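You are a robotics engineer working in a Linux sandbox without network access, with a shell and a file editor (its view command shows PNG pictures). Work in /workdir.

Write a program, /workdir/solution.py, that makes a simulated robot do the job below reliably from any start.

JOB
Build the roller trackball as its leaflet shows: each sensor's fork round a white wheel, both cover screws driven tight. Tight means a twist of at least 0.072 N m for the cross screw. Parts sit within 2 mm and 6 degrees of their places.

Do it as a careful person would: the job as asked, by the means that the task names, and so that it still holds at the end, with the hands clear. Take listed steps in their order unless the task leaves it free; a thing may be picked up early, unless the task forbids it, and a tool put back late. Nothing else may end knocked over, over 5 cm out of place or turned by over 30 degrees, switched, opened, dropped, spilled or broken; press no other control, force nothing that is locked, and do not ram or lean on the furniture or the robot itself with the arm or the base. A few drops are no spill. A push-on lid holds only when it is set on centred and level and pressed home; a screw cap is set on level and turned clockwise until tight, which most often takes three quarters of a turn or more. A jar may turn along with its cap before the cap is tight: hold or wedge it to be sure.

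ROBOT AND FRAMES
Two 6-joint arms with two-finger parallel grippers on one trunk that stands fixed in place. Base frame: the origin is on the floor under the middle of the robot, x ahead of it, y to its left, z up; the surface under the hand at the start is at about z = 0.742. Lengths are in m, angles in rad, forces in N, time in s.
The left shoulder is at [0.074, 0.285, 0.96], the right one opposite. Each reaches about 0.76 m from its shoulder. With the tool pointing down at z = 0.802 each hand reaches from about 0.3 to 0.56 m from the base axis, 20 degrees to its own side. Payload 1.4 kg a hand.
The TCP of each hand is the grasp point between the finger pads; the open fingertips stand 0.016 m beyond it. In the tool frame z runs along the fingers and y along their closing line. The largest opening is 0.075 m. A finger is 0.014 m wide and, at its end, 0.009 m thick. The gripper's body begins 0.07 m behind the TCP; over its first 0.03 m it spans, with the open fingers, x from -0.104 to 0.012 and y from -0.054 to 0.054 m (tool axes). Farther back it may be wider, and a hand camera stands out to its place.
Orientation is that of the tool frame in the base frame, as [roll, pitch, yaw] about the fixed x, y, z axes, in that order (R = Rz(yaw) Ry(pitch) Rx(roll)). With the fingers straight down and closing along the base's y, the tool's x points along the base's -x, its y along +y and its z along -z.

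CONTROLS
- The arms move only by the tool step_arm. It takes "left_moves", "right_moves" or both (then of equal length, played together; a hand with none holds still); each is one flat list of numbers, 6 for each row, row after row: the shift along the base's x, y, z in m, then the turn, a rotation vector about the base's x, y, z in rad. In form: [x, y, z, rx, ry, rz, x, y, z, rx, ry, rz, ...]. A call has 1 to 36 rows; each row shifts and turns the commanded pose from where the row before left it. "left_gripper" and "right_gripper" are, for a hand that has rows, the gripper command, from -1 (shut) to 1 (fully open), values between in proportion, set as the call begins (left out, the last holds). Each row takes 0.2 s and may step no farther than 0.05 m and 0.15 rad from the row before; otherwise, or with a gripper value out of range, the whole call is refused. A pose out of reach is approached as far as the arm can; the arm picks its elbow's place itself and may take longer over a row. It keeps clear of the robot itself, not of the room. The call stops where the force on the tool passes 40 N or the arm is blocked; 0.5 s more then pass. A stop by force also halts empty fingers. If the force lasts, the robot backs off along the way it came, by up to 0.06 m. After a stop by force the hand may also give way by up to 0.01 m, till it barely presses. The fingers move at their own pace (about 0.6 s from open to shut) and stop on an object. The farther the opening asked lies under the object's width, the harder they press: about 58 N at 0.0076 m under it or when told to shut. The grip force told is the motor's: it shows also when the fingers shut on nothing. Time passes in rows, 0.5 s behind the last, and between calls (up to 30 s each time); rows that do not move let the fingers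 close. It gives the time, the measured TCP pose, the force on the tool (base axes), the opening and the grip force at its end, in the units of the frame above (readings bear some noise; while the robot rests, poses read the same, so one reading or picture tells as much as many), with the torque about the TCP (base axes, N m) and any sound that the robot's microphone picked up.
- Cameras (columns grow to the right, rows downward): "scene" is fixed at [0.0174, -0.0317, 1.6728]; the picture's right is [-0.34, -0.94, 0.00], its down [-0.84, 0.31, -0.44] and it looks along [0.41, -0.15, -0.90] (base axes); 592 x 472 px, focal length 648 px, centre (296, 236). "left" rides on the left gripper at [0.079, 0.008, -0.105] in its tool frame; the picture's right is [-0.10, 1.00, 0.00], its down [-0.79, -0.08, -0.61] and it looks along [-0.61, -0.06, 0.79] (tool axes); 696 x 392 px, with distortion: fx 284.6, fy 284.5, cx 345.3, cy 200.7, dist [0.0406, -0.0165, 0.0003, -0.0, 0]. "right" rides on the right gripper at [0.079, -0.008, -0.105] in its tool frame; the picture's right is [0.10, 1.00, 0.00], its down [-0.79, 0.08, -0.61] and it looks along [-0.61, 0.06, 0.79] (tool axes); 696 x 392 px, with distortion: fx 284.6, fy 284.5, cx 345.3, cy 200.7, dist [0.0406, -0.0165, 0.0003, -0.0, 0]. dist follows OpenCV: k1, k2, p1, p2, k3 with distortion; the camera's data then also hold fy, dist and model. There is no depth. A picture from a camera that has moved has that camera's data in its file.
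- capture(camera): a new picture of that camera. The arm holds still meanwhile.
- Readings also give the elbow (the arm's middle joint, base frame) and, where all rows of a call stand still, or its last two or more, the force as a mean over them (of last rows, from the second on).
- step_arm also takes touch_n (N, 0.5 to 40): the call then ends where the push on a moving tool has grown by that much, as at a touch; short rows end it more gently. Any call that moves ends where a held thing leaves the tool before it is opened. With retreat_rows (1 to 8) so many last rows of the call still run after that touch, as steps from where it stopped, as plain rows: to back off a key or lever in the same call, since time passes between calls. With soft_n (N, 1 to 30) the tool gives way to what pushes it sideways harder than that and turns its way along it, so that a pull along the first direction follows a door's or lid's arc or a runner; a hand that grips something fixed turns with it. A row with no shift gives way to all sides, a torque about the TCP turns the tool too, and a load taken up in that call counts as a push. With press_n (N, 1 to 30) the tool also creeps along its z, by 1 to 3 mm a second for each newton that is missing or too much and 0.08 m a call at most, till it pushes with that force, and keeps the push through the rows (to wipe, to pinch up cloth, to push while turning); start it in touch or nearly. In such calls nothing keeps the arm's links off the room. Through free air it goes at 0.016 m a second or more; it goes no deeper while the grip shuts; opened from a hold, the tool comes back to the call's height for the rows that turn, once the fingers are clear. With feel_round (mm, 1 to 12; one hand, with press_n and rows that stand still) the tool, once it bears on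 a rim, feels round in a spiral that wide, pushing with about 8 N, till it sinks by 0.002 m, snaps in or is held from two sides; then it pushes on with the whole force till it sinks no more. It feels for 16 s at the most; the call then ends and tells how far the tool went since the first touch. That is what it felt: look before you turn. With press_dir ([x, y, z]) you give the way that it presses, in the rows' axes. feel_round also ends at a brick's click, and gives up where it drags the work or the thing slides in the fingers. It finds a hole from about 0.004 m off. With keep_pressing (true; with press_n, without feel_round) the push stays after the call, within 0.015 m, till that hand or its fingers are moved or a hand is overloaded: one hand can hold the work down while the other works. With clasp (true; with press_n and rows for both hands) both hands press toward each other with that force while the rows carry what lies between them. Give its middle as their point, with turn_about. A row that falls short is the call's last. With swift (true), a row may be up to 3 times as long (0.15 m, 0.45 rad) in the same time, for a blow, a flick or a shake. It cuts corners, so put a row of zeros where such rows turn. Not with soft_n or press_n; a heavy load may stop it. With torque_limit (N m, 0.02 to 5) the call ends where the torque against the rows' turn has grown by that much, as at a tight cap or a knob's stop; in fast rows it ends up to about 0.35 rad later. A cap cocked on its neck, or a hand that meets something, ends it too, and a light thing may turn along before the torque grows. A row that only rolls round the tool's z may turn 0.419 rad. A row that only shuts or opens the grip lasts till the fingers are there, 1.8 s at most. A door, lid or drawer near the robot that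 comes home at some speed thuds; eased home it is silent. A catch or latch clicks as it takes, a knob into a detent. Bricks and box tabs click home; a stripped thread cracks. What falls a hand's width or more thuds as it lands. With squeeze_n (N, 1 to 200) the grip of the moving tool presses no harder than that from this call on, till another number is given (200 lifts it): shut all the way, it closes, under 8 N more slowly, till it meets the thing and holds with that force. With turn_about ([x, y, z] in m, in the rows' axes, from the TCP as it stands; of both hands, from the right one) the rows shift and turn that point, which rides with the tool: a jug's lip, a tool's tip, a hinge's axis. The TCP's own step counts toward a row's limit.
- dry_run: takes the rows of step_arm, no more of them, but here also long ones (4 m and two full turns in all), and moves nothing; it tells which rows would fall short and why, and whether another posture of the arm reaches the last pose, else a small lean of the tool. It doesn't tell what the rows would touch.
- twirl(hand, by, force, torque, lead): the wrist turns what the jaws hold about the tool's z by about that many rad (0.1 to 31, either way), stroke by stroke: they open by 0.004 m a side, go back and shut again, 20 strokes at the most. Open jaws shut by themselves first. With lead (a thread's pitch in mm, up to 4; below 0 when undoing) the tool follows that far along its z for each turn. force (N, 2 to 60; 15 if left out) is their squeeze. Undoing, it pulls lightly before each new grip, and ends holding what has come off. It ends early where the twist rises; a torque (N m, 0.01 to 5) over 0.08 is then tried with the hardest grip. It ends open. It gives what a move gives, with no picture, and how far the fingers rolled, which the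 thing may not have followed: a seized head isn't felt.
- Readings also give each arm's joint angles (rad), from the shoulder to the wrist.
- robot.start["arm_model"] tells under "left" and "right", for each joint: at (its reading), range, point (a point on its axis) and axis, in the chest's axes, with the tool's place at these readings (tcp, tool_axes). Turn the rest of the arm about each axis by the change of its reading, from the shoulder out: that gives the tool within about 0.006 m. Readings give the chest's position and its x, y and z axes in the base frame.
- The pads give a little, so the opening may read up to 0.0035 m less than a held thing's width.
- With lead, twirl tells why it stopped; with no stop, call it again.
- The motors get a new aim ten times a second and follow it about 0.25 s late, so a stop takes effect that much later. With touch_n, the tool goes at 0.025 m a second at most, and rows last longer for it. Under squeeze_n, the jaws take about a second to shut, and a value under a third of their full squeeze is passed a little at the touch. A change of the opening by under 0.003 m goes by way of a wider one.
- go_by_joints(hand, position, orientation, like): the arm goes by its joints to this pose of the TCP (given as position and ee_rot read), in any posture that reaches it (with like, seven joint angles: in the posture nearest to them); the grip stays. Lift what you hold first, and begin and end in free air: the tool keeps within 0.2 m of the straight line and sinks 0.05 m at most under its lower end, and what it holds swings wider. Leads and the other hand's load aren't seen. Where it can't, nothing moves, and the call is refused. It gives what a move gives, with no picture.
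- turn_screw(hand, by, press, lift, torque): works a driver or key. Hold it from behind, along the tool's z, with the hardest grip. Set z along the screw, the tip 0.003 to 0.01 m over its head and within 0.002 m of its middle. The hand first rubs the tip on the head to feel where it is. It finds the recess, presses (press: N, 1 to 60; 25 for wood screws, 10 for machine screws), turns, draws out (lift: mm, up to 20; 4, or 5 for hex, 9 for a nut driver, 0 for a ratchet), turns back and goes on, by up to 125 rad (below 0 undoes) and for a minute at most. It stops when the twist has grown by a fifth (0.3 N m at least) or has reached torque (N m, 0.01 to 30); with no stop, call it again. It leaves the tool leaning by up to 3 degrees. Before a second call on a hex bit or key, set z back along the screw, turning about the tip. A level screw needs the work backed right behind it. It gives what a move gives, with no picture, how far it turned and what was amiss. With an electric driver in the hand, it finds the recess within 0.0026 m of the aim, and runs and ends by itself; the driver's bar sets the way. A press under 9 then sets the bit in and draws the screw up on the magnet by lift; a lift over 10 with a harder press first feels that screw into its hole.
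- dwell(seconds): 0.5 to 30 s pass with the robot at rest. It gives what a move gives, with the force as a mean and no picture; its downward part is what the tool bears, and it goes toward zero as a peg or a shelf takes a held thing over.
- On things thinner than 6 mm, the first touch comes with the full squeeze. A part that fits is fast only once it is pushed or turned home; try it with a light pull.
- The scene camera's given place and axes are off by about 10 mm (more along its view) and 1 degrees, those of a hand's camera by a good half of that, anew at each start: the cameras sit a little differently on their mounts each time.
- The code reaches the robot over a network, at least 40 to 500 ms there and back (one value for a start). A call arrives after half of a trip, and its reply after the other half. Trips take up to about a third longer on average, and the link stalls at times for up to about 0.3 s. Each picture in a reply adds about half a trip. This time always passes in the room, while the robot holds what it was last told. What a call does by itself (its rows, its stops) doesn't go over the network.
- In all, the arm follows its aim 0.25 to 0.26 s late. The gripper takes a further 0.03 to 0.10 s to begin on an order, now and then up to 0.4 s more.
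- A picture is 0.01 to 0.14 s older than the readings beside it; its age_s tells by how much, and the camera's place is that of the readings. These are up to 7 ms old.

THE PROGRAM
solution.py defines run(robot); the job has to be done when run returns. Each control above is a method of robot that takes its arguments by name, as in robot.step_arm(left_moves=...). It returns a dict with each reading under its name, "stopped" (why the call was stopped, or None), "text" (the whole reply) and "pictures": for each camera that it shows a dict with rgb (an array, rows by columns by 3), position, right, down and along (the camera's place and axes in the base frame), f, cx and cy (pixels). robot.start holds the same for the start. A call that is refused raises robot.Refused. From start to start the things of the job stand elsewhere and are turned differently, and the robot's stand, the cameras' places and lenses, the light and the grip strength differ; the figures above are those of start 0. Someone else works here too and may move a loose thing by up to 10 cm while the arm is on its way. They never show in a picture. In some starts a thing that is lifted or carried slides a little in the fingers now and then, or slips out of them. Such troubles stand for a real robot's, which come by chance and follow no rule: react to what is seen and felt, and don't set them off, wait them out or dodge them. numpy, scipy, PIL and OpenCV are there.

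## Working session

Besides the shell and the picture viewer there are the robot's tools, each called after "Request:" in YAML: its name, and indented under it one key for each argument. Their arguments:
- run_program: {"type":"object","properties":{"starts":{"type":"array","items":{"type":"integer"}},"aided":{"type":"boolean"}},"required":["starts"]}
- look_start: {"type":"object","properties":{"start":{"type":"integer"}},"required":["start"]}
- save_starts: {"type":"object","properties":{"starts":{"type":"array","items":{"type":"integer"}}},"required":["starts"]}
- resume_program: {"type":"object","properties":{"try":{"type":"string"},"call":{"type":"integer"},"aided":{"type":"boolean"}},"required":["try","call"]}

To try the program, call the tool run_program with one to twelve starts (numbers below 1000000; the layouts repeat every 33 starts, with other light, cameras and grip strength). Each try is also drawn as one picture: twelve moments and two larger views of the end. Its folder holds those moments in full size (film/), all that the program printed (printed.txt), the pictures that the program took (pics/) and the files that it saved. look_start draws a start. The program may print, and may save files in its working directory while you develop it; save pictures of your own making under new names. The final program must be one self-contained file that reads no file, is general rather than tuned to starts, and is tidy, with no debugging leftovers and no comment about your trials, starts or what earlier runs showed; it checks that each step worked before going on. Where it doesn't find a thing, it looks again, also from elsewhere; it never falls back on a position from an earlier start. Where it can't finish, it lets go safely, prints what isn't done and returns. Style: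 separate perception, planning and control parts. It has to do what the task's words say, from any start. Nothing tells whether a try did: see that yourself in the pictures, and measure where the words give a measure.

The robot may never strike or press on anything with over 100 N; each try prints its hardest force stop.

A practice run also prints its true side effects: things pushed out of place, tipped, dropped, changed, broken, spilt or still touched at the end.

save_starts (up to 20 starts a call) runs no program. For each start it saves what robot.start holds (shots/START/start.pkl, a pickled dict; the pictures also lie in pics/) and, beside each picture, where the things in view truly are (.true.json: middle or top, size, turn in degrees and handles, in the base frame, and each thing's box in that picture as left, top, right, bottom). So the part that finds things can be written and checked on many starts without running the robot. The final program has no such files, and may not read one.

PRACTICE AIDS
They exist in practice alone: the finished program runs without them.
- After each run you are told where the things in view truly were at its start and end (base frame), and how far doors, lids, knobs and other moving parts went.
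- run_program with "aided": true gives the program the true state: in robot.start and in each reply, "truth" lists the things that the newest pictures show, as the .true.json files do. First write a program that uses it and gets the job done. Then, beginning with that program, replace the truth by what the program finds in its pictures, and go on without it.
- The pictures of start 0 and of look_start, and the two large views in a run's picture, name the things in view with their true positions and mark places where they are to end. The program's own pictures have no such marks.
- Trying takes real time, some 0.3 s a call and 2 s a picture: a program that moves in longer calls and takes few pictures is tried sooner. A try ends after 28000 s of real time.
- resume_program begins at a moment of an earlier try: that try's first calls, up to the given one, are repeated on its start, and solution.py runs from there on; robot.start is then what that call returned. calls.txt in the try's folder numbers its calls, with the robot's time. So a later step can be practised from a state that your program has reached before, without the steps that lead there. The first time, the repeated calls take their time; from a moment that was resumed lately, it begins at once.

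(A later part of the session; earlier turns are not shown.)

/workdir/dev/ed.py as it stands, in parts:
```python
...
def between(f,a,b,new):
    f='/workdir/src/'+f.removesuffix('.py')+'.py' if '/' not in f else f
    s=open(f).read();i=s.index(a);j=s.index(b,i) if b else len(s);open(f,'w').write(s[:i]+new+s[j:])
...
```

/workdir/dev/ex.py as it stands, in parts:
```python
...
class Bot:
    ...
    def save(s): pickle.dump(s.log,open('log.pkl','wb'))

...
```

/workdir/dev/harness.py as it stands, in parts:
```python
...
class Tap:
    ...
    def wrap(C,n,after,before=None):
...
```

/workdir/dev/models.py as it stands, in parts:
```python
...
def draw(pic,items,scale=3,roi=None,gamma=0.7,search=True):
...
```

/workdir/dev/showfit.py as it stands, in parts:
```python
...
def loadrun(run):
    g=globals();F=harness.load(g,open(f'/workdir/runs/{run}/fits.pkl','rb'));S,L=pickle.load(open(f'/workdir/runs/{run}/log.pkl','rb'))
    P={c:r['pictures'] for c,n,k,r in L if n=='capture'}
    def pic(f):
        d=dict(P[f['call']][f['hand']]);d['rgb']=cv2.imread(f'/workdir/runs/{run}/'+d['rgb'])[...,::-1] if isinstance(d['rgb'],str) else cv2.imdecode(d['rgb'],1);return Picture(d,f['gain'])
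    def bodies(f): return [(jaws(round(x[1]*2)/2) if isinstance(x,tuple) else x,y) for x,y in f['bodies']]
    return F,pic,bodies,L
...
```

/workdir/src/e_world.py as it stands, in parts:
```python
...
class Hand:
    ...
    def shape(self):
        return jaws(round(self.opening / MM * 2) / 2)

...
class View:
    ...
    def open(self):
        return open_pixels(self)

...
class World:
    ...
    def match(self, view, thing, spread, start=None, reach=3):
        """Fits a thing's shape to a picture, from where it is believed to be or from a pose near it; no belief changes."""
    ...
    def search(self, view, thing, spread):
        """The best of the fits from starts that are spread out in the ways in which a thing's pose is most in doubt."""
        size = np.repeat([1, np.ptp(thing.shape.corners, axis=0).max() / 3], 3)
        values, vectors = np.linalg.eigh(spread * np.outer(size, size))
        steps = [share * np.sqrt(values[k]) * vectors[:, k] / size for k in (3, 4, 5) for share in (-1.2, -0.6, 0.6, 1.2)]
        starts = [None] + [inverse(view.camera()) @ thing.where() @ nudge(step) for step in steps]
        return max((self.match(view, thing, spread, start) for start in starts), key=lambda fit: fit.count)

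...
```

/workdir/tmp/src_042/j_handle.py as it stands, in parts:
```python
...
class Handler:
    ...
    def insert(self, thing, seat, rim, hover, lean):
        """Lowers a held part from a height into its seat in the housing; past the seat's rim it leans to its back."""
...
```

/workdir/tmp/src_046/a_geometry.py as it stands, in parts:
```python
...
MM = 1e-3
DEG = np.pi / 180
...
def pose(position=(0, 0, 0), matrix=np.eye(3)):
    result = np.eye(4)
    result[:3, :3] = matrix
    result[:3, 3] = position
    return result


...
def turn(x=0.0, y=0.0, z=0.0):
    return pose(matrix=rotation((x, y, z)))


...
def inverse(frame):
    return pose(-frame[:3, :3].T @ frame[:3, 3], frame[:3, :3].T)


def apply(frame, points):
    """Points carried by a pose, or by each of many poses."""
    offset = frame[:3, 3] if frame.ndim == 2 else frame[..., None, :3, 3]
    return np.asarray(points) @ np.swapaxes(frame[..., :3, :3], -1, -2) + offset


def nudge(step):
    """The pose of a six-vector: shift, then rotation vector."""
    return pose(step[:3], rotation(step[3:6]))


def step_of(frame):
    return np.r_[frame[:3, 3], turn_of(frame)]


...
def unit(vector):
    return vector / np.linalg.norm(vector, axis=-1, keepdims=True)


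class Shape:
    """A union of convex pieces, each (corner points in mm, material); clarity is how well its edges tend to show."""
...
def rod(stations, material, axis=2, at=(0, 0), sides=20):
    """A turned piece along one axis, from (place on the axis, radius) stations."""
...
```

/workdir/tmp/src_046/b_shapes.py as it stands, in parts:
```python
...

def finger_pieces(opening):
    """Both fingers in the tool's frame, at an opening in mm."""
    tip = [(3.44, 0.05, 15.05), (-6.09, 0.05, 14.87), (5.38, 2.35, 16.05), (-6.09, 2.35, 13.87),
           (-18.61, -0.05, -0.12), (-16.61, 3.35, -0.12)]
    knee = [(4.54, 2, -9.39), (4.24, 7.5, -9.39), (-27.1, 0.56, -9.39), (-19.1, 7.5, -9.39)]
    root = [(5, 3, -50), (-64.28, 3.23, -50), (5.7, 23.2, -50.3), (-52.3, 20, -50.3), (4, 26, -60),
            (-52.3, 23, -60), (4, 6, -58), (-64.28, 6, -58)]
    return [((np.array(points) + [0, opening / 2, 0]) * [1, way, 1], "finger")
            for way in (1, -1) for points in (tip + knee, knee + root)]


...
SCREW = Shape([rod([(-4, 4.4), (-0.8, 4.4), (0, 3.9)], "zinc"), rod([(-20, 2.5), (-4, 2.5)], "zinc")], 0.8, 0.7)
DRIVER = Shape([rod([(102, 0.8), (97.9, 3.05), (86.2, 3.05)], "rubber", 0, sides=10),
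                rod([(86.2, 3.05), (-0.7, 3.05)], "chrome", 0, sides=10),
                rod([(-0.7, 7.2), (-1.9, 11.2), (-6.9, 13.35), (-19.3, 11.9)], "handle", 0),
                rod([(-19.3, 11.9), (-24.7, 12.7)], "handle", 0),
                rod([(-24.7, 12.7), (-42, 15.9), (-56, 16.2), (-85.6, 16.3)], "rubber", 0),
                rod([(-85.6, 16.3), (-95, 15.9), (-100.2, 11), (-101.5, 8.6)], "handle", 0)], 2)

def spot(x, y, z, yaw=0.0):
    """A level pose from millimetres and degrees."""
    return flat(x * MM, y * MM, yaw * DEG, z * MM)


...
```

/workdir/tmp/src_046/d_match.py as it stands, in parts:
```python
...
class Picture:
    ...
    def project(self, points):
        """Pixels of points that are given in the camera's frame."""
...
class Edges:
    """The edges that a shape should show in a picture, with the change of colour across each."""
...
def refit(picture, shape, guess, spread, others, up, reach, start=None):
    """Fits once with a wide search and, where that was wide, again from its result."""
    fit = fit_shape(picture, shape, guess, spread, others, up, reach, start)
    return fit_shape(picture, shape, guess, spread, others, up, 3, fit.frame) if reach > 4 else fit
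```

View /workdir/tmp/v.png

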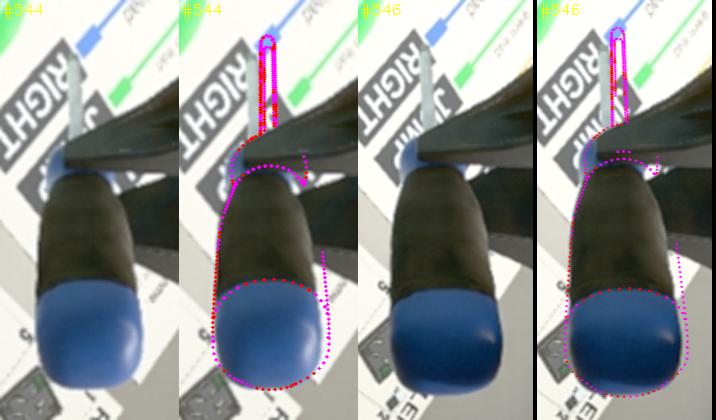

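```bash
cd /workdir && cat > tmp/t100.py <<'E'
import sys;sys.path.insert(0,'/workdir/dev')
from showfit import *
import re
def six(v): return '['+' '.join(f'{x:.1f}' for x in v/np.array([MM]*3+[DEG]*3))+']'
for run in sys.argv[1:]:
    T=open(f'/workdir/runs/{run}/trace.txt').read().split('== 8')
    if len(T)<2: continue
    T=T[1].split('\n');cs=[]
    for i,l in enumerate(T):
        if re.search(r'l move.* at \[3[89]\d.* 9[01]\d',l):
            cs=[int(x.split()[0][1:]) for x in T[i:i+9] if 'obs screwdriver' in x][:3];break
    F,pic,bodies,L=loadrun(run)
    for c in cs[:2]:
        f=[f for f in F if f['call']==c and f['name']=='screwdriver'][0];p=pic(f);b=bodies(f)
        S=np.diag(np.square([8*MM]*3+[1*DEG,3*DEG,3*DEG]))
        sight=unit(apply(f['guess'],[-.07,0,0]))
        fits=[refit(p,DRIVER,f['guess'],S,b,f['up'],10,pose(sight*d*MM)@f['guess']) for d in (0,-5,5,-10,10,-15,15)]
        best=max(fits,key=lambda x:x.count)
        print(run,c,'was',six(step_of(inverse(f['guess'])@f['frame'])),'best',f'{best.share:.2f} n{best.count:.0f}',six(step_of(inverse(f['guess'])@best.frame)),[round(x.share,2) for x in fits])
E
python tmp/t100.py 047_start170 047_start184 046_start162 046_start164 047_start169 047_start167 046_start145 046_start152 2>&1 | sed 's/np.float..//g; s/[()]//g'
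```

```text
047_start170 544 was [-3.9 0.1 -1.1 0.0 -0.0 0.9] best 0.57 n224 [7.9 -8.6 -4.0 -0.0 2.2 1.3] [0.36, 0.35, 0.33, 0.39, 0.33, 0.36, 0.57]
047_start170 546 was [1.0 1.4 0.2 -0.1 -0.0 0.2] best 0.42 n165 [0.8 0.9 -4.1 0.0 1.6 0.1] [0.3, 0.27, 0.32, 0.42, 0.33, 0.31, 0.32]
047_start184 462 was [-2.3 -3.7 2.1 -0.0 -1.4 -0.3] best 0.45 n170 [-4.8 1.3 1.6 -0.0 -0.4 0.9] [0.45, 0.43, 0.41, 0.42, 0.43, 0.45, 0.43]
047_start184 464 was [0.2 0.4 1.0 -0.1 -0.2 0.1] best 0.37 n142 [1.3 -0.1 1.0 -0.0 -0.1 0.6] [0.37, 0.36, 0.36, 0.35, 0.36, 0.34, 0.34]
046_start162 428 was [-4.0 -6.4 4.6 -0.3 -1.2 -0.5] best 0.43 n156 [-7.3 3.2 5.4 0.0 -0.8 3.4] [0.37, 0.35, 0.38, 0.39, 0.35, 0.43, 0.38]
046_start162 430 was [1.0 1.5 2.5 -0.1 -0.3 0.3] best 0.43 n155 [-0.6 2.2 3.0 -0.0 -0.9 -0.1] [0.39, 0.43, 0.39, 0.34, 0.41, 0.34, 0.38]
046_start164 474 was [-2.3 -4.6 1.7 -0.1 -1.1 -0.5] best 0.66 n244 [6.4 -7.5 -0.9 -0.0 1.3 1.4] [0.43, 0.43, 0.66, 0.43, 0.42, 0.46, 0.41]
046_start164 476 was [-0.0 -0.1 1.0 0.0 -0.1 -0.0] best 0.40 n157 [-0.8 2.9 0.9 0.0 -0.1 1.3] [0.4, 0.4, 0.41, 0.38, 0.41, 0.37, 0.38]
047_start169 397 was [-2.0 -3.9 -2.2 -0.0 1.5 -0.5] best 0.57 n217 [7.9 -8.5 -2.4 -0.0 1.1 1.5] [0.53, 0.39, 0.57, 0.39, 0.57, 0.37, 0.36]
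047_start169 399 was [-0.4 0.7 0.0 -0.0 -0.0 0.0] best 0.54 n218 [6.2 -2.2 -0.1 -0.2 -0.4 2.3] [0.5, 0.5, 0.54, 0.48, 0.54, 0.46, 0.53]
047_start167 523 was [-1.1 0.5 -6.9 0.2 0.9 0.2] best 0.60 n224 [7.0 -2.9 -7.3 0.0 0.6 1.7] [0.57, 0.58, 0.57, 0.58, 0.6, 0.57, 0.6]
047_start167 525 was [0.9 1.1 -1.2 0.1 0.2 0.2] best 0.60 n244 [9.1 -3.0 -1.6 -0.2 -0.1 2.2] [0.57, 0.56, 0.56, 0.53, 0.6, 0.55, 0.6]
046_start145 495 was [-1.9 -0.6 -3.4 0.1 1.8 -0.7] best 0.59 n235 [9.3 -6.6 -3.8 -0.1 1.5 0.3] [0.58, 0.44, 0.59, 0.44, 0.59, 0.45, 0.59]
046_start145 497 was [0.9 2.1 -0.2 -0.1 0.1 0.4] best 0.63 n249 [8.5 -1.6 -0.4 -0.1 -0.2 2.4] [0.58, 0.57, 0.62, 0.57, 0.62, 0.58, 0.63]
046_start152 416 was [-0.8 -6.2 0.9 -0.0 0.5 -0.6] best 0.50 n176 [-0.8 -6.7 0.9 -0.0 0.5 -0.9] [0.49, 0.5, 0.49, 0.46, 0.5, 0.39, 0.5]
046_start152 418 was [0.8 -0.7 1.5 -0.1 -0.2 -0.1] best 0.60 n222 [7.4 -3.4 2.0 -0.0 0.3 1.8] [0.53, 0.51, 0.6, 0.6, 0.6, 0.34, 0.6]
```

```bash
cd /workdir && for r in 047_start184 046_start162 046_start164 047_start169 047_start167 046_start145 046_start152; do echo "== $r"; grep -A70 '^== 8' runs/$r/trace.txt | grep -E 'held screwdriver|SIDE screwd|jaws 0 ' | sed -n '4,10p' | cut -c1-120; done; grep -n "DRIVING_GRIP" -A3 src/h_plan.py | head -20; grep -n "DRIVER" src/h_plan.py
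```

```text
== 047_start184
  #469 jaws 0 -> 29.0 55.0N
  #474 held screwdriver 0.30 n100 | 0.30 n97 -> [-1.7 -0.3 2.8 1.7 2.0 -0.4]
  #478 jaws 0 -> 0.1 39.4N
== 046_start162
  #434 jaws 0 -> 28.7 57.8N
  #439 held screwdriver 0.31 n100 | 0.55 n180 -> [-2.6 -0.4 2.8 1.7 1.8 -0.5]
  #445 held screwdriver 0.54 n184 | 0.54 n184 -> [0.0 -0.0 0.0 -0.3 0.2 0.1]
  #446 SIDE screwdriver ok in tool [0.5 -0.0 -1.0 -0.2 -0.0 -0.7] vs housing [-0.8 0.7 0.1 -0.7 0.1 -0.0]
  #448 held screwdriver 0.57 n193 | 0.57 n197
  #449 SIDE screwdriver ok in tool [-0.0 -0.0 0.0 -0.2 0.0 -0.4] vs housing [-0.0 0.0 0.1 -0.4 -0.0 0.0]
  #463 held screwdriver 0.59 n204 | 0.59 n203 -> [-0.0 0.0 0.2 -0.7 -0.1 0.2]
== 046_start164
  #480 jaws 0 -> 28.7 60.2N
  #485 held screwdriver 0.50 n171 | 0.54 n185 -> [0.3 -0.2 -0.0 1.3 -0.1 -0.4]
  #491 held screwdriver 0.47 n168 | 0.48 n170 -> [0.1 -0.0 -0.0 -0.1 -0.0 0.0]
  #492 SIDE screwdriver ok in tool [-0.3 0.0 0.5 -0.1 0.1 -0.5] vs housing [0.4 -0.5 0.0 -0.6 0.0 0.2]
  #494 held screwdriver 0.47 n170 | 0.53 n190
  #495 SIDE screwdriver ok in tool [-0.1 0.0 0.1 -0.1 -0.0 -0.3] vs housing [0.3 -0.2 0.0 -0.4 -0.0 -0.0]
  #512 held screwdriver 0.42 n152 | 0.45 n159 -> [0.0 0.1 -0.2 -0.5 0.1 0.1]
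== 047_start169
  #403 jaws 0 -> 28.8 51.1N
  #408 held screwdriver 0.47 n158 | 0.49 n162 -> [0.2 0.0 0.1 -0.7 0.2 0.2]
  #414 held screwdriver 0.32 n114 | 0.20 n66 -> [0.1 0.0 -0.0 -0.2 0.1 0.0]
  #415 SIDE screwdriver ok in tool [0.4 -0.1 -0.7 -0.0 0.1 -0.2] vs housing [0.8 0.2 -0.4 -0.3 -0.1 -0.0]
  #417 held screwdriver 0.39 n138 | 0.26 n90
  #418 SIDE screwdriver ok in tool [-0.0 -0.0 0.1 -0.0 0.0 -0.2] vs housing [0.6 -0.2 -0.2 -0.2 -0.1 -0.0]
  #434 held screwdriver 0.47 n164 | 0.31 n107
== 047_start167
  #530 jaws 0 -> 28.8 58.0N
  #535 held screwdriver 0.53 n181 | 0.55 n187 -> [0.0 -0.0 0.1 0.2 0.1 -0.1]
  #541 held screwdriver 0.52 n184 | 0.55 n196 -> [-0.1 0.0 0.0 -0.1 0.0 -0.0]
  #542 SIDE screwdriver ok in tool [-0.2 -0.0 0.4 -0.0 -0.1 0.0] vs housing [0.3 -0.3 -0.1 -0.0 -0.1 -0.1]
  #544 held screwdriver 0.54 n193 | 0.55 n196
  #545 SIDE screwdriver ok in tool [0.0 -0.0 0.0 -0.0 -0.1 -0.1] vs housing [0.1 -0.1 -0.2 -0.1 -0.1 -0.1]
  #560 held screwdriver 0.53 n188 | 0.52 n184
== 046_start145
  #500 jaws 0 -> 29.1 50.4N
  #505 held screwdriver 0.55 n183 | 0.53 n175 -> [-0.1 -0.0 0.1 -0.3 -0.3 0.1]
  #511 held screwdriver 0.44 n147 | 0.56 n187 -> [0.9 0.0 0.3 -0.2 0.4 0.0]
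  #512 SIDE screwdriver ok in tool [0.7 -0.1 -1.8 0.0 1.6 -0.2] vs housing [-1.7 2.2 -0.2 -0.1 0.1 1.6]
  #514 held screwdriver 0.58 n191 | 0.59 n197
  #515 SIDE screwdriver ok in tool [-0.1 0.0 0.2 -0.0 0.1 -0.2] vs housing [0.2 -0.1 0.0 -0.2 0.0 0.1]
  #534 held screwdriver 0.55 n190 | 0.58 n199
== 046_start152
  #422 jaws 0 -> 28.6 54.0N
  #427 held screwdriver 0.46 n155 | 0.48 n164 -> [0.3 -0.1 0.1 0.3 0.3 -0.1]
  #433 held screwdriver 0.26 n92 | 0.37 n130
  #434 SIDE screwdriver ok in tool [0.1 0.0 -1.7 -0.1 4.4 -0.1] vs housing [-1.7 3.5 0.1 -0.1 -0.1 4.4]
  #436 held screwdriver 0.27 n94 | 0.32 n111
  #437 SIDE screwdriver ok in tool [0.6 -0.0 -0.0 -0.0 -0.1 -0.1] vs housing [0.1 0.6 -0.0 -0.1 -0.0 -0.1]
  #456 held screwdriver 0.48 n165 | 0.53 n181 -> [1.2 0.0 0.9 -0.4 -0.1 0.1]
121:DRIVING_GRIP = Grip(spot(-50, 0, 0) @ turn(y=np.pi / 2) @ turn(z=np.pi / 2) @ turn(y=-14.2 * DEG) @ spot(2, 0, 0), 30 * MM, 52 * MM)
122-
123-
124-def symmetries_of(shape):
106:    elif shape is DRIVER:
140:    BERTHS = {DRIVER: 24 * MM, SENSOR: 15 * MM, ENCODER: 10 * MM, IDLER: 10 * MM, SCREW: 10 * MM, BALL: 15 * MM}
296:        crowded[[other.shape is not DRIVER for other in others], :4] = False
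301:        obstacles = [[other for other, flag in zip(others, flags) if flag and other.shape is not DRIVER] for flags in crowded.T[kept]]
```

```bash
cd /workdir && sed -n 60,216p src/a_geometry.py
```

```text
    return pose(matrix=rotation((x, y, z)))


def flat(x, y, yaw, z=TABLE):
    return pose((x, y, z), rotation((0, 0, yaw)))


def inverse(frame):
    return pose(-frame[:3, :3].T @ frame[:3, 3], frame[:3, :3].T)


def apply(frame, points):
    """Points carried by a pose, or by each of many poses."""
    offset = frame[:3, 3] if frame.ndim == 2 else frame[..., None, :3, 3]
    return np.asarray(points) @ np.swapaxes(frame[..., :3, :3], -1, -2) + offset


def nudge(step):
    """The pose of a six-vector: shift, then rotation vector."""
    return pose(step[:3], rotation(step[3:6]))


def step_of(frame):
    return np.r_[frame[:3, 3], turn_of(frame)]


def gap_between(start, end):
    """Shift and turn, in the base's axes, that take one pose to another."""
    return np.r_[end[:3, 3] - start[:3, 3], turn_of(end[:3, :3] @ start[:3, :3].T)]


def moved_by(frame, step):
    return pose(frame[:3, 3] + step[:3], rotation(step[3:6]) @ frame[:3, :3])


def blend(start, end, share):
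    return moved_by(start, gap_between(start, end) * share)


def adjoint(frame):
    """The matrix that carries a small step from a frame's own axes into its parent's."""
    matrix = frame[:3, :3]
    return np.block([[matrix, skew(frame[:3, 3]) @ matrix], [np.zeros((3, 3)), matrix]])


def in_own_axes(frame, spread):
    """The covariance, in a frame's own axes, of deviations that are given along and about the base's axes."""
    back = adjoint(pose(matrix=frame[:3, :3].T))
    return back @ np.diag(np.square(spread)) @ back.T


def yaw_of(frame):
    return np.arctan2(frame[1, 0], frame[0, 0])


def wrap(angle, period=2 * np.pi):
    return (angle + period / 2) % period - period / 2


def unit(vector):
    return vector / np.linalg.norm(vector, axis=-1, keepdims=True)


class Shape:
    """A union of convex pieces, each (corner points in mm, material); clarity is how well its edges tend to show."""

    def __init__(self, pieces, spacing=1.5, clarity=1.0):
        self.pieces, self.materials, self.clarity = pieces, [material for _, material in pieces], clarity
        self.corners = np.vstack([points for points, _ in pieces]) * MM
        self.planes, self.middles, self.radii = [], [], []
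        ends, shares, faces = [], [], []
        first = 0
        for points, _ in pieces:
            points = np.asarray(points, float) * MM
            hull = ConvexHull(points)
            self.planes.append(np.unique(hull.equations.round(7), axis=0))
            self.middles.append((points.min(0) + points.max(0)) / 2)
            self.radii.append(np.linalg.norm(points - self.middles[-1], axis=1).max())
            for face, neighbours in enumerate(hull.neighbors):
                for corner, other in enumerate(neighbours):
                    normals = hull.equations[[face, other], :3]
                    if other < face or normals[0] @ normals[1] > 0.99999:
                        continue
                    a, b = np.delete(hull.simplices[face], corner)
                    count = max(1, int(np.linalg.norm(points[a] - points[b]) / MM / spacing + 0.37))
                    ends += [(first + a, first + b)] * count
                    shares += list((np.arange(count) + 0.5) / count)
                    faces += [normals] * count
            first += len(points)
        self.middles, self.radii = np.array(self.middles), np.array(self.radii)
        self.ends, self.shares, self.faces = np.array(ends), np.array(shares)[:, None], np.array(faces)
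        a, b = self.corners[self.ends[:, 0]], self.corners[self.ends[:, 1]]
        self.points, self.tangents = a + (b - a) * self.shares, unit(b - a)
        self.sharp = (self.faces[:, 0] * self.faces[:, 1]).sum(1) < 0.85

    def outline(self, eye):
        """Indices of the edge points that face the eye: creases and silhouettes."""
        facing = np.einsum("nkj,nj->nk", self.faces, eye - self.points) > 0
        return np.flatnonzero((facing[:, 0] != facing[:, 1]) | (facing[:, 0] & self.sharp))

    def cast(self, eye, rays):
        """For unit rays from the eye: distance, piece and normal of the first hit."""
        depth = np.full(len(rays), np.inf)
        piece = np.full(len(rays), -1)
        normal = np.zeros((len(rays), 3))
        offsets = self.middles - eye
        near = (offsets ** 2).sum(1)[:, None] - (offsets @ rays.T) ** 2 < self.radii[:, None] ** 2
        for index in np.flatnonzero(near.any(1)):
            chosen, planes = np.flatnonzero(near[index]), self.planes[index]
            slope = rays[chosen] @ planes[:, :3].T + 1e-12
            reach = -(planes[:, :3] @ eye + planes[:, 3]) / slope
            entries = np.where(slope < 0, reach, -np.inf)
            face = entries.argmax(1)
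            entry = entries[np.arange(len(chosen)), face]
            hit = (entry < np.where(slope > 0, reach, np.inf).min(1)) & (entry > 0) & (entry < depth[chosen])
            chosen = chosen[hit]
            depth[chosen], piece[chosen], normal[chosen] = entry[hit], index, planes[face[hit], :3]
        return depth, piece, normal

    def gap(self, points, cap):
        """About how far points are from the shape, up to a cap; negative inside it."""
        gaps = np.full(len(points), cap)
        near = np.flatnonzero(((points > self.corners.min(0) - cap) & (points < self.corners.max(0) + cap)).all(1))
        for planes, middle, radius in zip(self.planes, self.middles, self.radii) if len(near) else ():
            chosen = near[((points[near] - middle) ** 2).sum(1) < (radius + cap) ** 2]
            gaps[chosen] = np.minimum(gaps[chosen], (points[chosen] @ planes[:, :3].T + planes[:, 3]).max(1))
        return gaps


def box(xs, ys, zs, material):
    return np.array(list(itertools.product(xs, ys, zs)), float), material


def rod(stations, material, axis=2, at=(0, 0), sides=20):
    """A turned piece along one axis, from (place on the axis, radius) stations."""
    angles = np.arange(sides) * 2 * np.pi / sides
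    grow = 2 / (1 + np.cos(np.pi / sides))
    points = np.array([(at[0] + grow * radius * np.cos(a), at[1] + grow * radius * np.sin(a), place)
                       for place, radius in stations for a in angles])
    return np.roll(points, (axis + 1) % 3, axis=1), material


def wall(inner, outer, span, foot, top, bevel, material):
    """A wall across x whose top is bevelled (by width and depth) toward its inner face."""
    way = np.sign(outer - inner)
    profile = [(inner, foot), (outer, foot), (outer, top), (inner + way * bevel[0], top), (inner, top - bevel[1])]
    return np.array([(x, y, z) for x, z in profile for y in span], float), material


def placed(pieces, x=0.0, y=0.0, z=0.0, yaw=0.0):
    frame = flat(x, y, yaw * DEG, z)
    return [(apply(frame, points), material) for points, material in pieces]


def mirrored(pieces):
    """The pieces reflected in the housing's diagonal."""
    return [(points[:, [1, 0, 2]] * [-1, -1, 1], material) for points, material in pieces]
```

```bash
cd /workdir && cat > tmp/t101.py <<'E'
import sys;sys.path.insert(0,'/workdir/dev')
from showfit import *
R=[]
for run in sys.argv[1:]:
    F,pic,bodies,L=loadrun(run)
    fs=[f for f in F if f['name']=='screwdriver' and np.linalg.norm(apply(f['frame'],[-.06,0,0]))<.2 and f['call']>0]
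    for f in fs[::max(1,len(fs)//25)]:
        try: p=pic(f)
        except Exception: continue
        e=Edges(p,DRIVER,f['frame'],bodies(f),f['up'])
        if len(e.index)<50: continue
        e.search(5,0.6)
        P=e.points/MM;t=DRIVER.tangents[e.index];long=np.abs(t[:,0])>0.7
        rad=unit(P*[0,1,1]);pc=apply(f['frame'],e.points)
        g=((p.project(apply(f['frame'],e.points+rad*MM))-p.project(pc))*e.normals).sum(1)
        ok=long&(e.weights>.7)&(np.abs(g)>.5)
        R.append(np.c_[P[:,0],np.degrees(np.arctan2(P[:,2],P[:,1])),e.offsets/g,np.full(len(P),len(R))][ok])
R=np.vstack(R);np.save('/workdir/tmp/drv.npy',R)
xs=[-101,-95,-85,-70,-56,-42,-30,-20,-7,0,40,86,102]
print('az   ',*[f'{a:>6}' for a in xs[:-1]])
for a in np.arange(-180,180,22.5):
    m=np.abs(wrap((R[:,1]-a)*DEG))<11*DEG
    print(f'{a:6.1f}',*[f'{np.median(R[m&(R[:,0]>x0)&(R[:,0]<x1),2]):6.1f}' if (m&(R[:,0]>x0)&(R[:,0]<x1)).sum()>12 else '     .' for x0,x1 in zip(xs,xs[1:])],m.sum())
E
python tmp/t101.py 047_start170 047_start184 046_start162 046_start164 047_start169 047_start167 046_start145 046_start152 046_start147 046_start158
```

```text
az      -101    -95    -85    -70    -56    -42    -30    -20     -7      0     40     86
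-180.0    0.4   -0.0    0.0   -0.1   -0.1   -0.3   -0.3   -0.2      .   -0.1   -0.1   -0.3 3285
-157.5      .      .      .      .      .      .      .      .      .      .      .      . 24
-135.0    0.4      .      .      .      .      .      .      .      .    0.0    0.3    0.2 364
-112.5      .      .      .      .      .      .      .   -1.5      .   -0.3   -0.2   -0.1 3104
 -90.0      .   -1.2   -0.8   -0.5   -0.2   -1.0   -0.9   -1.2      .      .      .      . 1273
 -67.5      .      .      .      .      .   -0.4   -0.5      .   -0.2   -0.1   -0.0   -0.1 6660
 -45.0      .      .      .      .      .      .      .      .    0.3    1.5    1.8   -0.5 3966
 -22.5      .      .   -0.3   -0.4   -0.4   -0.6   -0.6      .   -0.3      .      .      . 221
   0.0      .   -0.0   -0.1   -0.1   -0.1   -0.1   -0.3   -0.1    0.0   -0.1    0.0   -0.1 4947
  22.5      .      .    0.3    0.3    0.2    0.0    0.0      .    0.4      .      .      . 443
  45.0      .      .      .      .      .    0.1    0.0    0.4    0.2    1.1    1.2    0.4 7717
  67.5      .   -0.3   -1.0   -1.5   -1.4   -0.8   -0.8   -0.5      .    0.0   -0.1   -0.1 7986
  90.0      .    0.1      .      .      .      .      .   -0.8      .      .      .      . 611
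 112.5    1.0      .      .      .      .      .      .      .      .    0.1    0.1    0.0 604
 135.0    1.5   -0.0    0.1    0.2    0.2    0.0    0.0    0.4    0.5    0.1    0.2   -0.1 3927
 157.5      .    0.1    0.1   -0.1   -0.1   -0.2   -0.1    0.2   -0.0      .      .      . 1764
```

```bash
cd /workdir && cat > tmp/t102.py <<'E'
import sys;sys.path.insert(0,'/workdir/dev')
from showfit import *
import re,collections
V=collections.defaultdict(list)
for run in '047_start170 047_start184 046_start162 046_start164 047_start169 047_start167 046_start145 046_start152 046_start147 046_start158'.split():
    T=open(f'/workdir/runs/{run}/trace.txt').read().split('== 8')[1].split('== 9')[0].split('\n')
    F,pic,bodies,L=loadrun(run);hand={c:list(r['pictures'])[0] for c,n,k,r in L if n=='capture'}
    seen=collections.Counter();nheld=0
    for l in T:
        m=re.match(r'  #(\d+) (obs|held) screwdriver',l)
        if not m: continue
        c=int(m[1]);k=(m[2],hand[c]);nheld+=k==('held','right')
        if k==('obs','left') and nheld: k=('side','left')
        seen[k]+=1
        if seen[k]>(3 if k==('held','right') else 2): continue
        f=[f for f in F if f['call']==c and f['name']=='screwdriver'][-1];V[k].append((pic(f),f,bodies(f)))
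import pickle
def model(zs=1,clip=0,roll=0,ys=1,grow=0):
    P=[]
    for i,(p,m) in enumerate(DRIVER.pieces):
        p=p.copy()
        if i>=2:
            r=np.hypot(p[:,1],p[:,2]);p[:,1:]*=((r+grow)/r)[:,None];r=r+grow;p[:,2]=np.clip(p[:,2]*zs,-(r-clip*r/16),r-clip*r/16);p[:,1]*=ys;p=apply(turn(x=roll*DEG),p)
        P.append((p,m))
    return Shape(P,2)
def score(S):
    out=[]
    for k,vs in V.items():
        sp=np.diag(np.square([4*MM]*3+[1*DEG,2*DEG,2*DEG] if k==('obs','right') else [1*MM]*3+[1*DEG,1*DEG,1*DEG]))
        fs=[refit(p,S,f['frame'],sp,b,f['up'],5) for p,f,b in vs]
        out.append(f'{np.mean([x.share for x in fs]):.3f}/{np.mean([x.count for x in fs]):.0f}')
    return out
if __name__=='__main__':
  print([(k,len(v)) for k,v in V.items()])
  for kw in eval(sys.argv[1]): print(kw,*score(model(**kw)),flush=True)
E
time python tmp/t102.py '[{},dict(zs=.95),dict(zs=.92),dict(clip=1.2),dict(clip=1.8),dict(clip=1.2,roll=-12),dict(clip=1.2,roll=12),dict(clip=1.8,roll=-12),dict(clip=1.8,grow=.3)]'
```

```text
[(('obs', 'left'), 20), (('held', 'left'), 20), (('obs', 'right'), 20), (('held', 'right'), 25), (('side', 'left'), 18)]
{} 0.621/209 0.609/167 0.479/181 0.497/170 0.524/64
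{'zs': 0.95} 0.619/209 0.610/168 0.520/198 0.525/182 0.524/64
{'zs': 0.92} 0.614/208 0.607/168 0.524/197 0.513/177 0.524/64
{'clip': 1.2} 0.622/211 0.627/173 0.531/198 0.547/188 0.524/64
{'clip': 1.8} 0.616/209 0.623/172 0.547/202 0.558/189 0.524/64
{'clip': 1.2, 'roll': -12} 0.618/210 0.624/173 0.556/212 0.531/185 0.524/64
{'clip': 1.2, 'roll': 12} 0.616/208 0.608/169 0.497/190 0.521/180 0.524/64
{'clip': 1.8, 'roll': -12} 0.605/206 0.629/175 0.584/224 0.557/193 0.524/64
{'clip': 1.8, 'grow': 0.3} 0.559/190 0.578/157 0.549/203 0.555/188 0.524/64
real	1m50.349s
user	1m50.608s
sys	0m2.890s
```

```bash
cd /workdir && cat > tmp/t103.py <<'E'
import sys;sys.path.insert(0,'/workdir/tmp')
from t102 import *
S=model(**eval(sys.argv[1]));ims=[]
for k,i in [(('obs','left'),1),(('held','left'),3),(('obs','right'),7),(('obs','right'),11),(('held','right'),9),(('held','right'),13)]:
    p,f,b=V[k][i];sp=np.diag(np.square([4*MM]*3+[1*DEG,2*DEG,2*DEG] if k==('obs','right') else [1*MM]*3+[1*DEG,1*DEG,1*DEG]))
    x=refit(p,S,f['frame'],sp,b,f['up'],5);px=p.project(apply(x.frame,S.corners));roi=[*np.maximum(px.min(0)-8,0).astype(int),*np.minimum(px.max(0)+8,[695,391]).astype(int)]
    s=min(700/(roi[3]-roi[1]),500/(roi[2]-roi[0]));im=draw(p,[(S,x.frame,f['up'])]+b,s,roi,show=1);ims.append(cv2.copyMakeBorder(im,0,720-im.shape[0],0,6,0))
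cv2.imwrite('/workdir/tmp/v.png',np.hstack(ims))
E
python tmp/t103.py 'dict(clip=1.7,roll=-7)'
```

```text
(no output)
```

View /workdir/tmp/v.png

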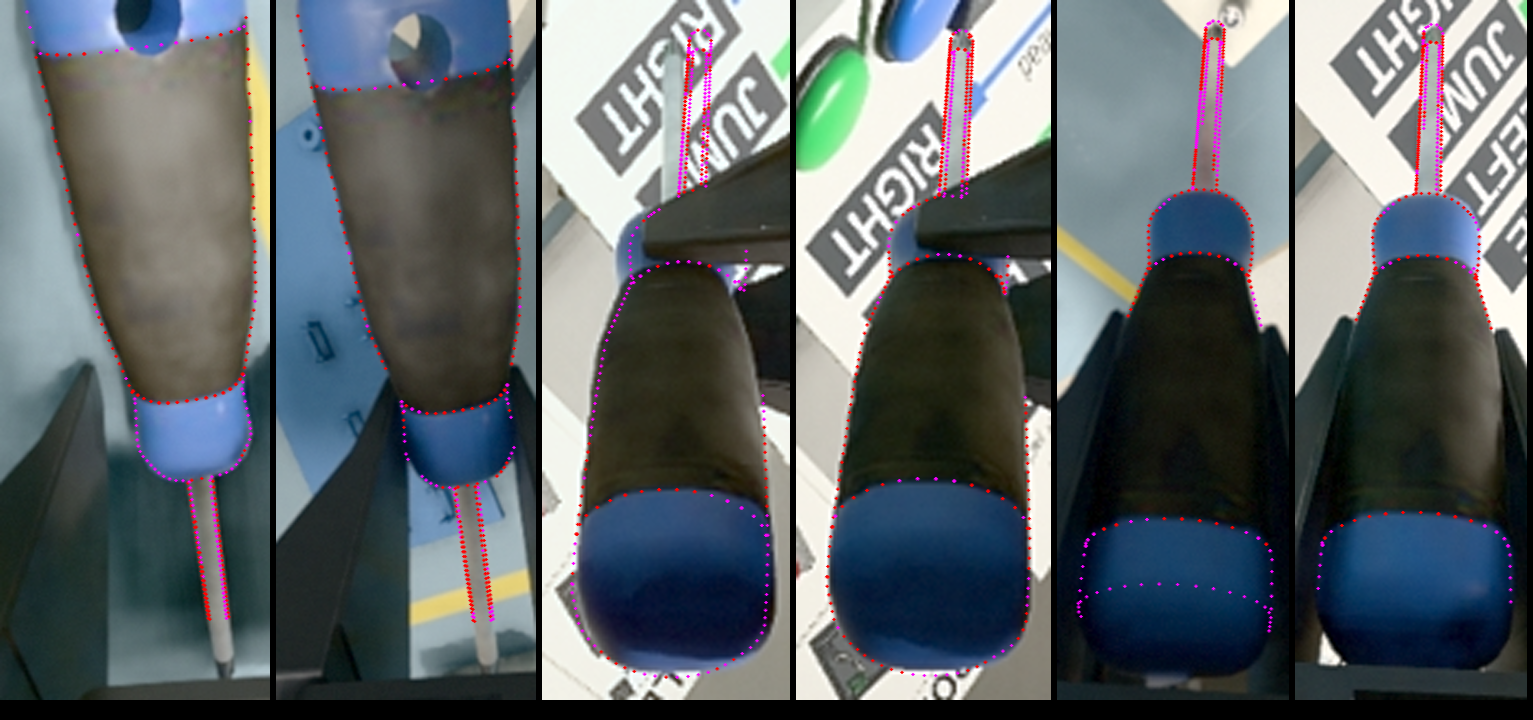

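```bash
cd /workdir && cp -r src tmp/src_047 && cat dev/ed.py && python - <<'E'
import sys;sys.path.insert(0,'dev')
from ed import *
between('src/b_shapes.py','DRIVER = Shape([rod([(102','\n\n\ndef spot','''DRIVER = Shape(driver_pieces(), 2)''') if 0 else 0
s=open('src/b_shapes.py').read()
i=s.index('DRIVER = Shape([rod([(102');j=s.index('\n\n\ndef spot')
s=s[:i]+'DRIVER = Shape(driver_pieces(), 2)'+s[j:]
s=s.replace('''def finger_pieces(opening):''','''def driver_pieces():
    """The screwdriver along x; its handle is a little flat where it lies and on top."""
    pieces = [rod([(102, 0.8), (97.9, 3.05), (86.2, 3.05)], "rubber", 0, sides=12),
              rod([(86.2, 3.05), (-0.7, 3.05)], "chrome", 0, sides=12)]
    for points, material in [rod([(-0.7, 7.2), (-1.9, 11.2), (-6.9, 13.35), (-19.3, 11.9)], "handle", 0),
                             rod([(-19.3, 11.9), (-24.7, 12.7)], "handle", 0),
                             rod([(-24.7, 12.7), (-42, 15.9), (-56, 16.2), (-85.6, 16.3)], "rubber", 0),
                             rod([(-85.6, 16.3), (-95, 15.9), (-100.2, 11), (-101.5, 8.6)], "handle", 0)]:
        flats = 0.895 * np.hypot(points[:, 1], points[:, 2])
        pieces.append((apply(turn(x=-7 * DEG), np.c_[points[:, :2], np.clip(points[:, 2], -flats, flats)]), material))
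    return pieces


def finger_pieces(opening):''')
open('src/b_shapes.py','w').write(s)
E
cat > tmp/t104.py <<'E'
import sys;sys.path.insert(0,'/workdir/tmp')
from t102 import *
def six(v): return '['+' '.join(f'{x:.1f}' for x in v/np.array([MM]*3+[DEG]*3))+']'
print(*score(DRIVER))
for i,(p,f,b) in enumerate(V['obs','right']):
    if i%2: continue
    sp=f['spread']
    size = np.repeat([1, np.ptp(DRIVER.corners, axis=0).max() / 3], 3)
    values, vectors = np.linalg.eigh(sp * np.outer(size, size))
    steps = [share * np.sqrt(values[k]) * vectors[:, k] / size for k in (3, 4, 5) for share in (-1.2, -0.6, 0.6, 1.2)]
    fs=[refit(p,DRIVER,f['guess'],sp,b,f['up'],16)]+[refit(p,DRIVER,f['guess'],sp,b,f['up'],r,f['guess']@nudge(s)) for r in (3,8) for s in steps]
    x=max(fs[:13],key=lambda x:x.count);y=max(fs[13:],key=lambda x:x.count)
    print(f['call'],six(np.sqrt(np.diag(sp))),*[f'{z.share:.2f} '+six(step_of(inverse(f['guess'])@z.frame)) for z in (fs[0],x,y)])
E
python tmp/t104.py
```

```text
def sub(f,a,b,n=1):
    f='/workdir/src/'+f.removesuffix('.py')+'.py' if '/' not in f else f
    s=open(f).read();assert s.count(a)==n,(f,a,s.count(a));open(f,'w').write(s.replace(a,b))
def between(f,a,b,new):
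    f='/workdir/src/'+f.removesuffix('.py')+'.py' if '/' not in f else f
    s=open(f).read();i=s.index(a);j=s.index(b,i) if b else len(s);open(f,'w').write(s[:i]+new+s[j:])
def app(f,new): open('/workdir/src/'+f if '/' not in f else f,'a').write(new)
0.715/189 0.670/145 0.633/171 0.636/154 0.583/51
544 [4.2 5.6 6.9 1.1 1.6 1.6] 0.75 [-4.3 -2.9 -4.6 0.1 1.7 -1.0] 0.76 [-4.3 -2.9 -4.6 0.1 1.7 -1.0] 0.76 [-4.3 -2.9 -4.6 0.1 1.7 -1.0]
462 [4.2 5.5 6.8 1.1 1.6 1.6] 0.48 [-4.3 -2.9 1.7 -0.3 -0.4 -1.1] 0.77 [-3.5 -2.6 -1.4 -0.0 1.5 -0.6] 0.77 [-3.4 -2.7 -1.5 -0.1 1.5 -0.6]
428 [4.2 5.6 6.7 1.1 1.6 1.6] 0.38 [-5.6 -4.5 5.0 -0.3 -0.9 -0.6] 0.63 [-5.3 -3.8 2.2 -0.1 0.9 0.2] 0.79 [-5.5 -5.6 2.3 -0.1 0.8 -1.0]
474 [4.2 5.5 6.7 1.1 1.6 1.6] 0.78 [-4.6 -2.9 -0.9 -0.0 1.2 -0.9] 0.78 [-4.6 -2.9 -0.9 -0.0 1.2 -0.9] 0.78 [-4.6 -2.9 -0.9 -0.0 1.2 -0.9]
397 [4.2 5.6 6.8 1.1 1.6 1.6] 0.67 [-3.8 -2.7 -2.3 -0.2 1.0 -0.9] 0.67 [-3.8 -2.7 -2.3 -0.2 1.0 -0.9] 0.68 [-3.9 -2.6 -2.3 -0.1 1.0 -0.9]
523 [4.2 5.5 6.7 1.1 1.6 1.6] 0.77 [-2.5 0.9 -7.2 0.2 0.6 -0.5] 0.77 [-2.5 0.9 -7.2 0.2 0.6 -0.5] 0.78 [-2.5 0.9 -7.2 0.2 0.6 -0.5]
495 [4.2 5.5 6.7 1.1 1.6 1.6] 0.76 [-3.1 0.1 -3.8 0.0 1.3 -0.9] 0.76 [-3.1 0.1 -3.8 0.0 1.3 -0.9] 0.76 [-3.1 0.0 -3.8 -0.0 1.3 -0.9]
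416 [4.2 5.6 6.7 1.1 1.6 1.6] 0.39 [-4.7 -2.5 3.0 -0.1 -0.4 -0.5] 0.78 [-2.4 -5.7 1.3 -0.2 0.8 -1.2] 0.78 [-2.4 -5.7 1.3 -0.2 0.8 -1.2]
492 [4.2 5.6 6.9 1.1 1.6 1.6] 0.79 [-3.5 -1.5 -2.3 0.1 0.4 -0.5] 0.80 [-3.5 -1.6 -2.3 0.1 0.5 -0.5] 0.80 [-3.5 -1.5 -2.3 0.1 0.4 -0.5]
450 [4.2 5.6 6.8 1.1 1.6 1.6] 0.42 [-0.1 -0.0 -2.7 0.1 -0.3 0.0] 0.51 [-1.4 3.0 -4.6 -0.1 0.9 1.1] 0.77 [-0.8 0.4 -6.0 0.1 1.9 -0.0]
```

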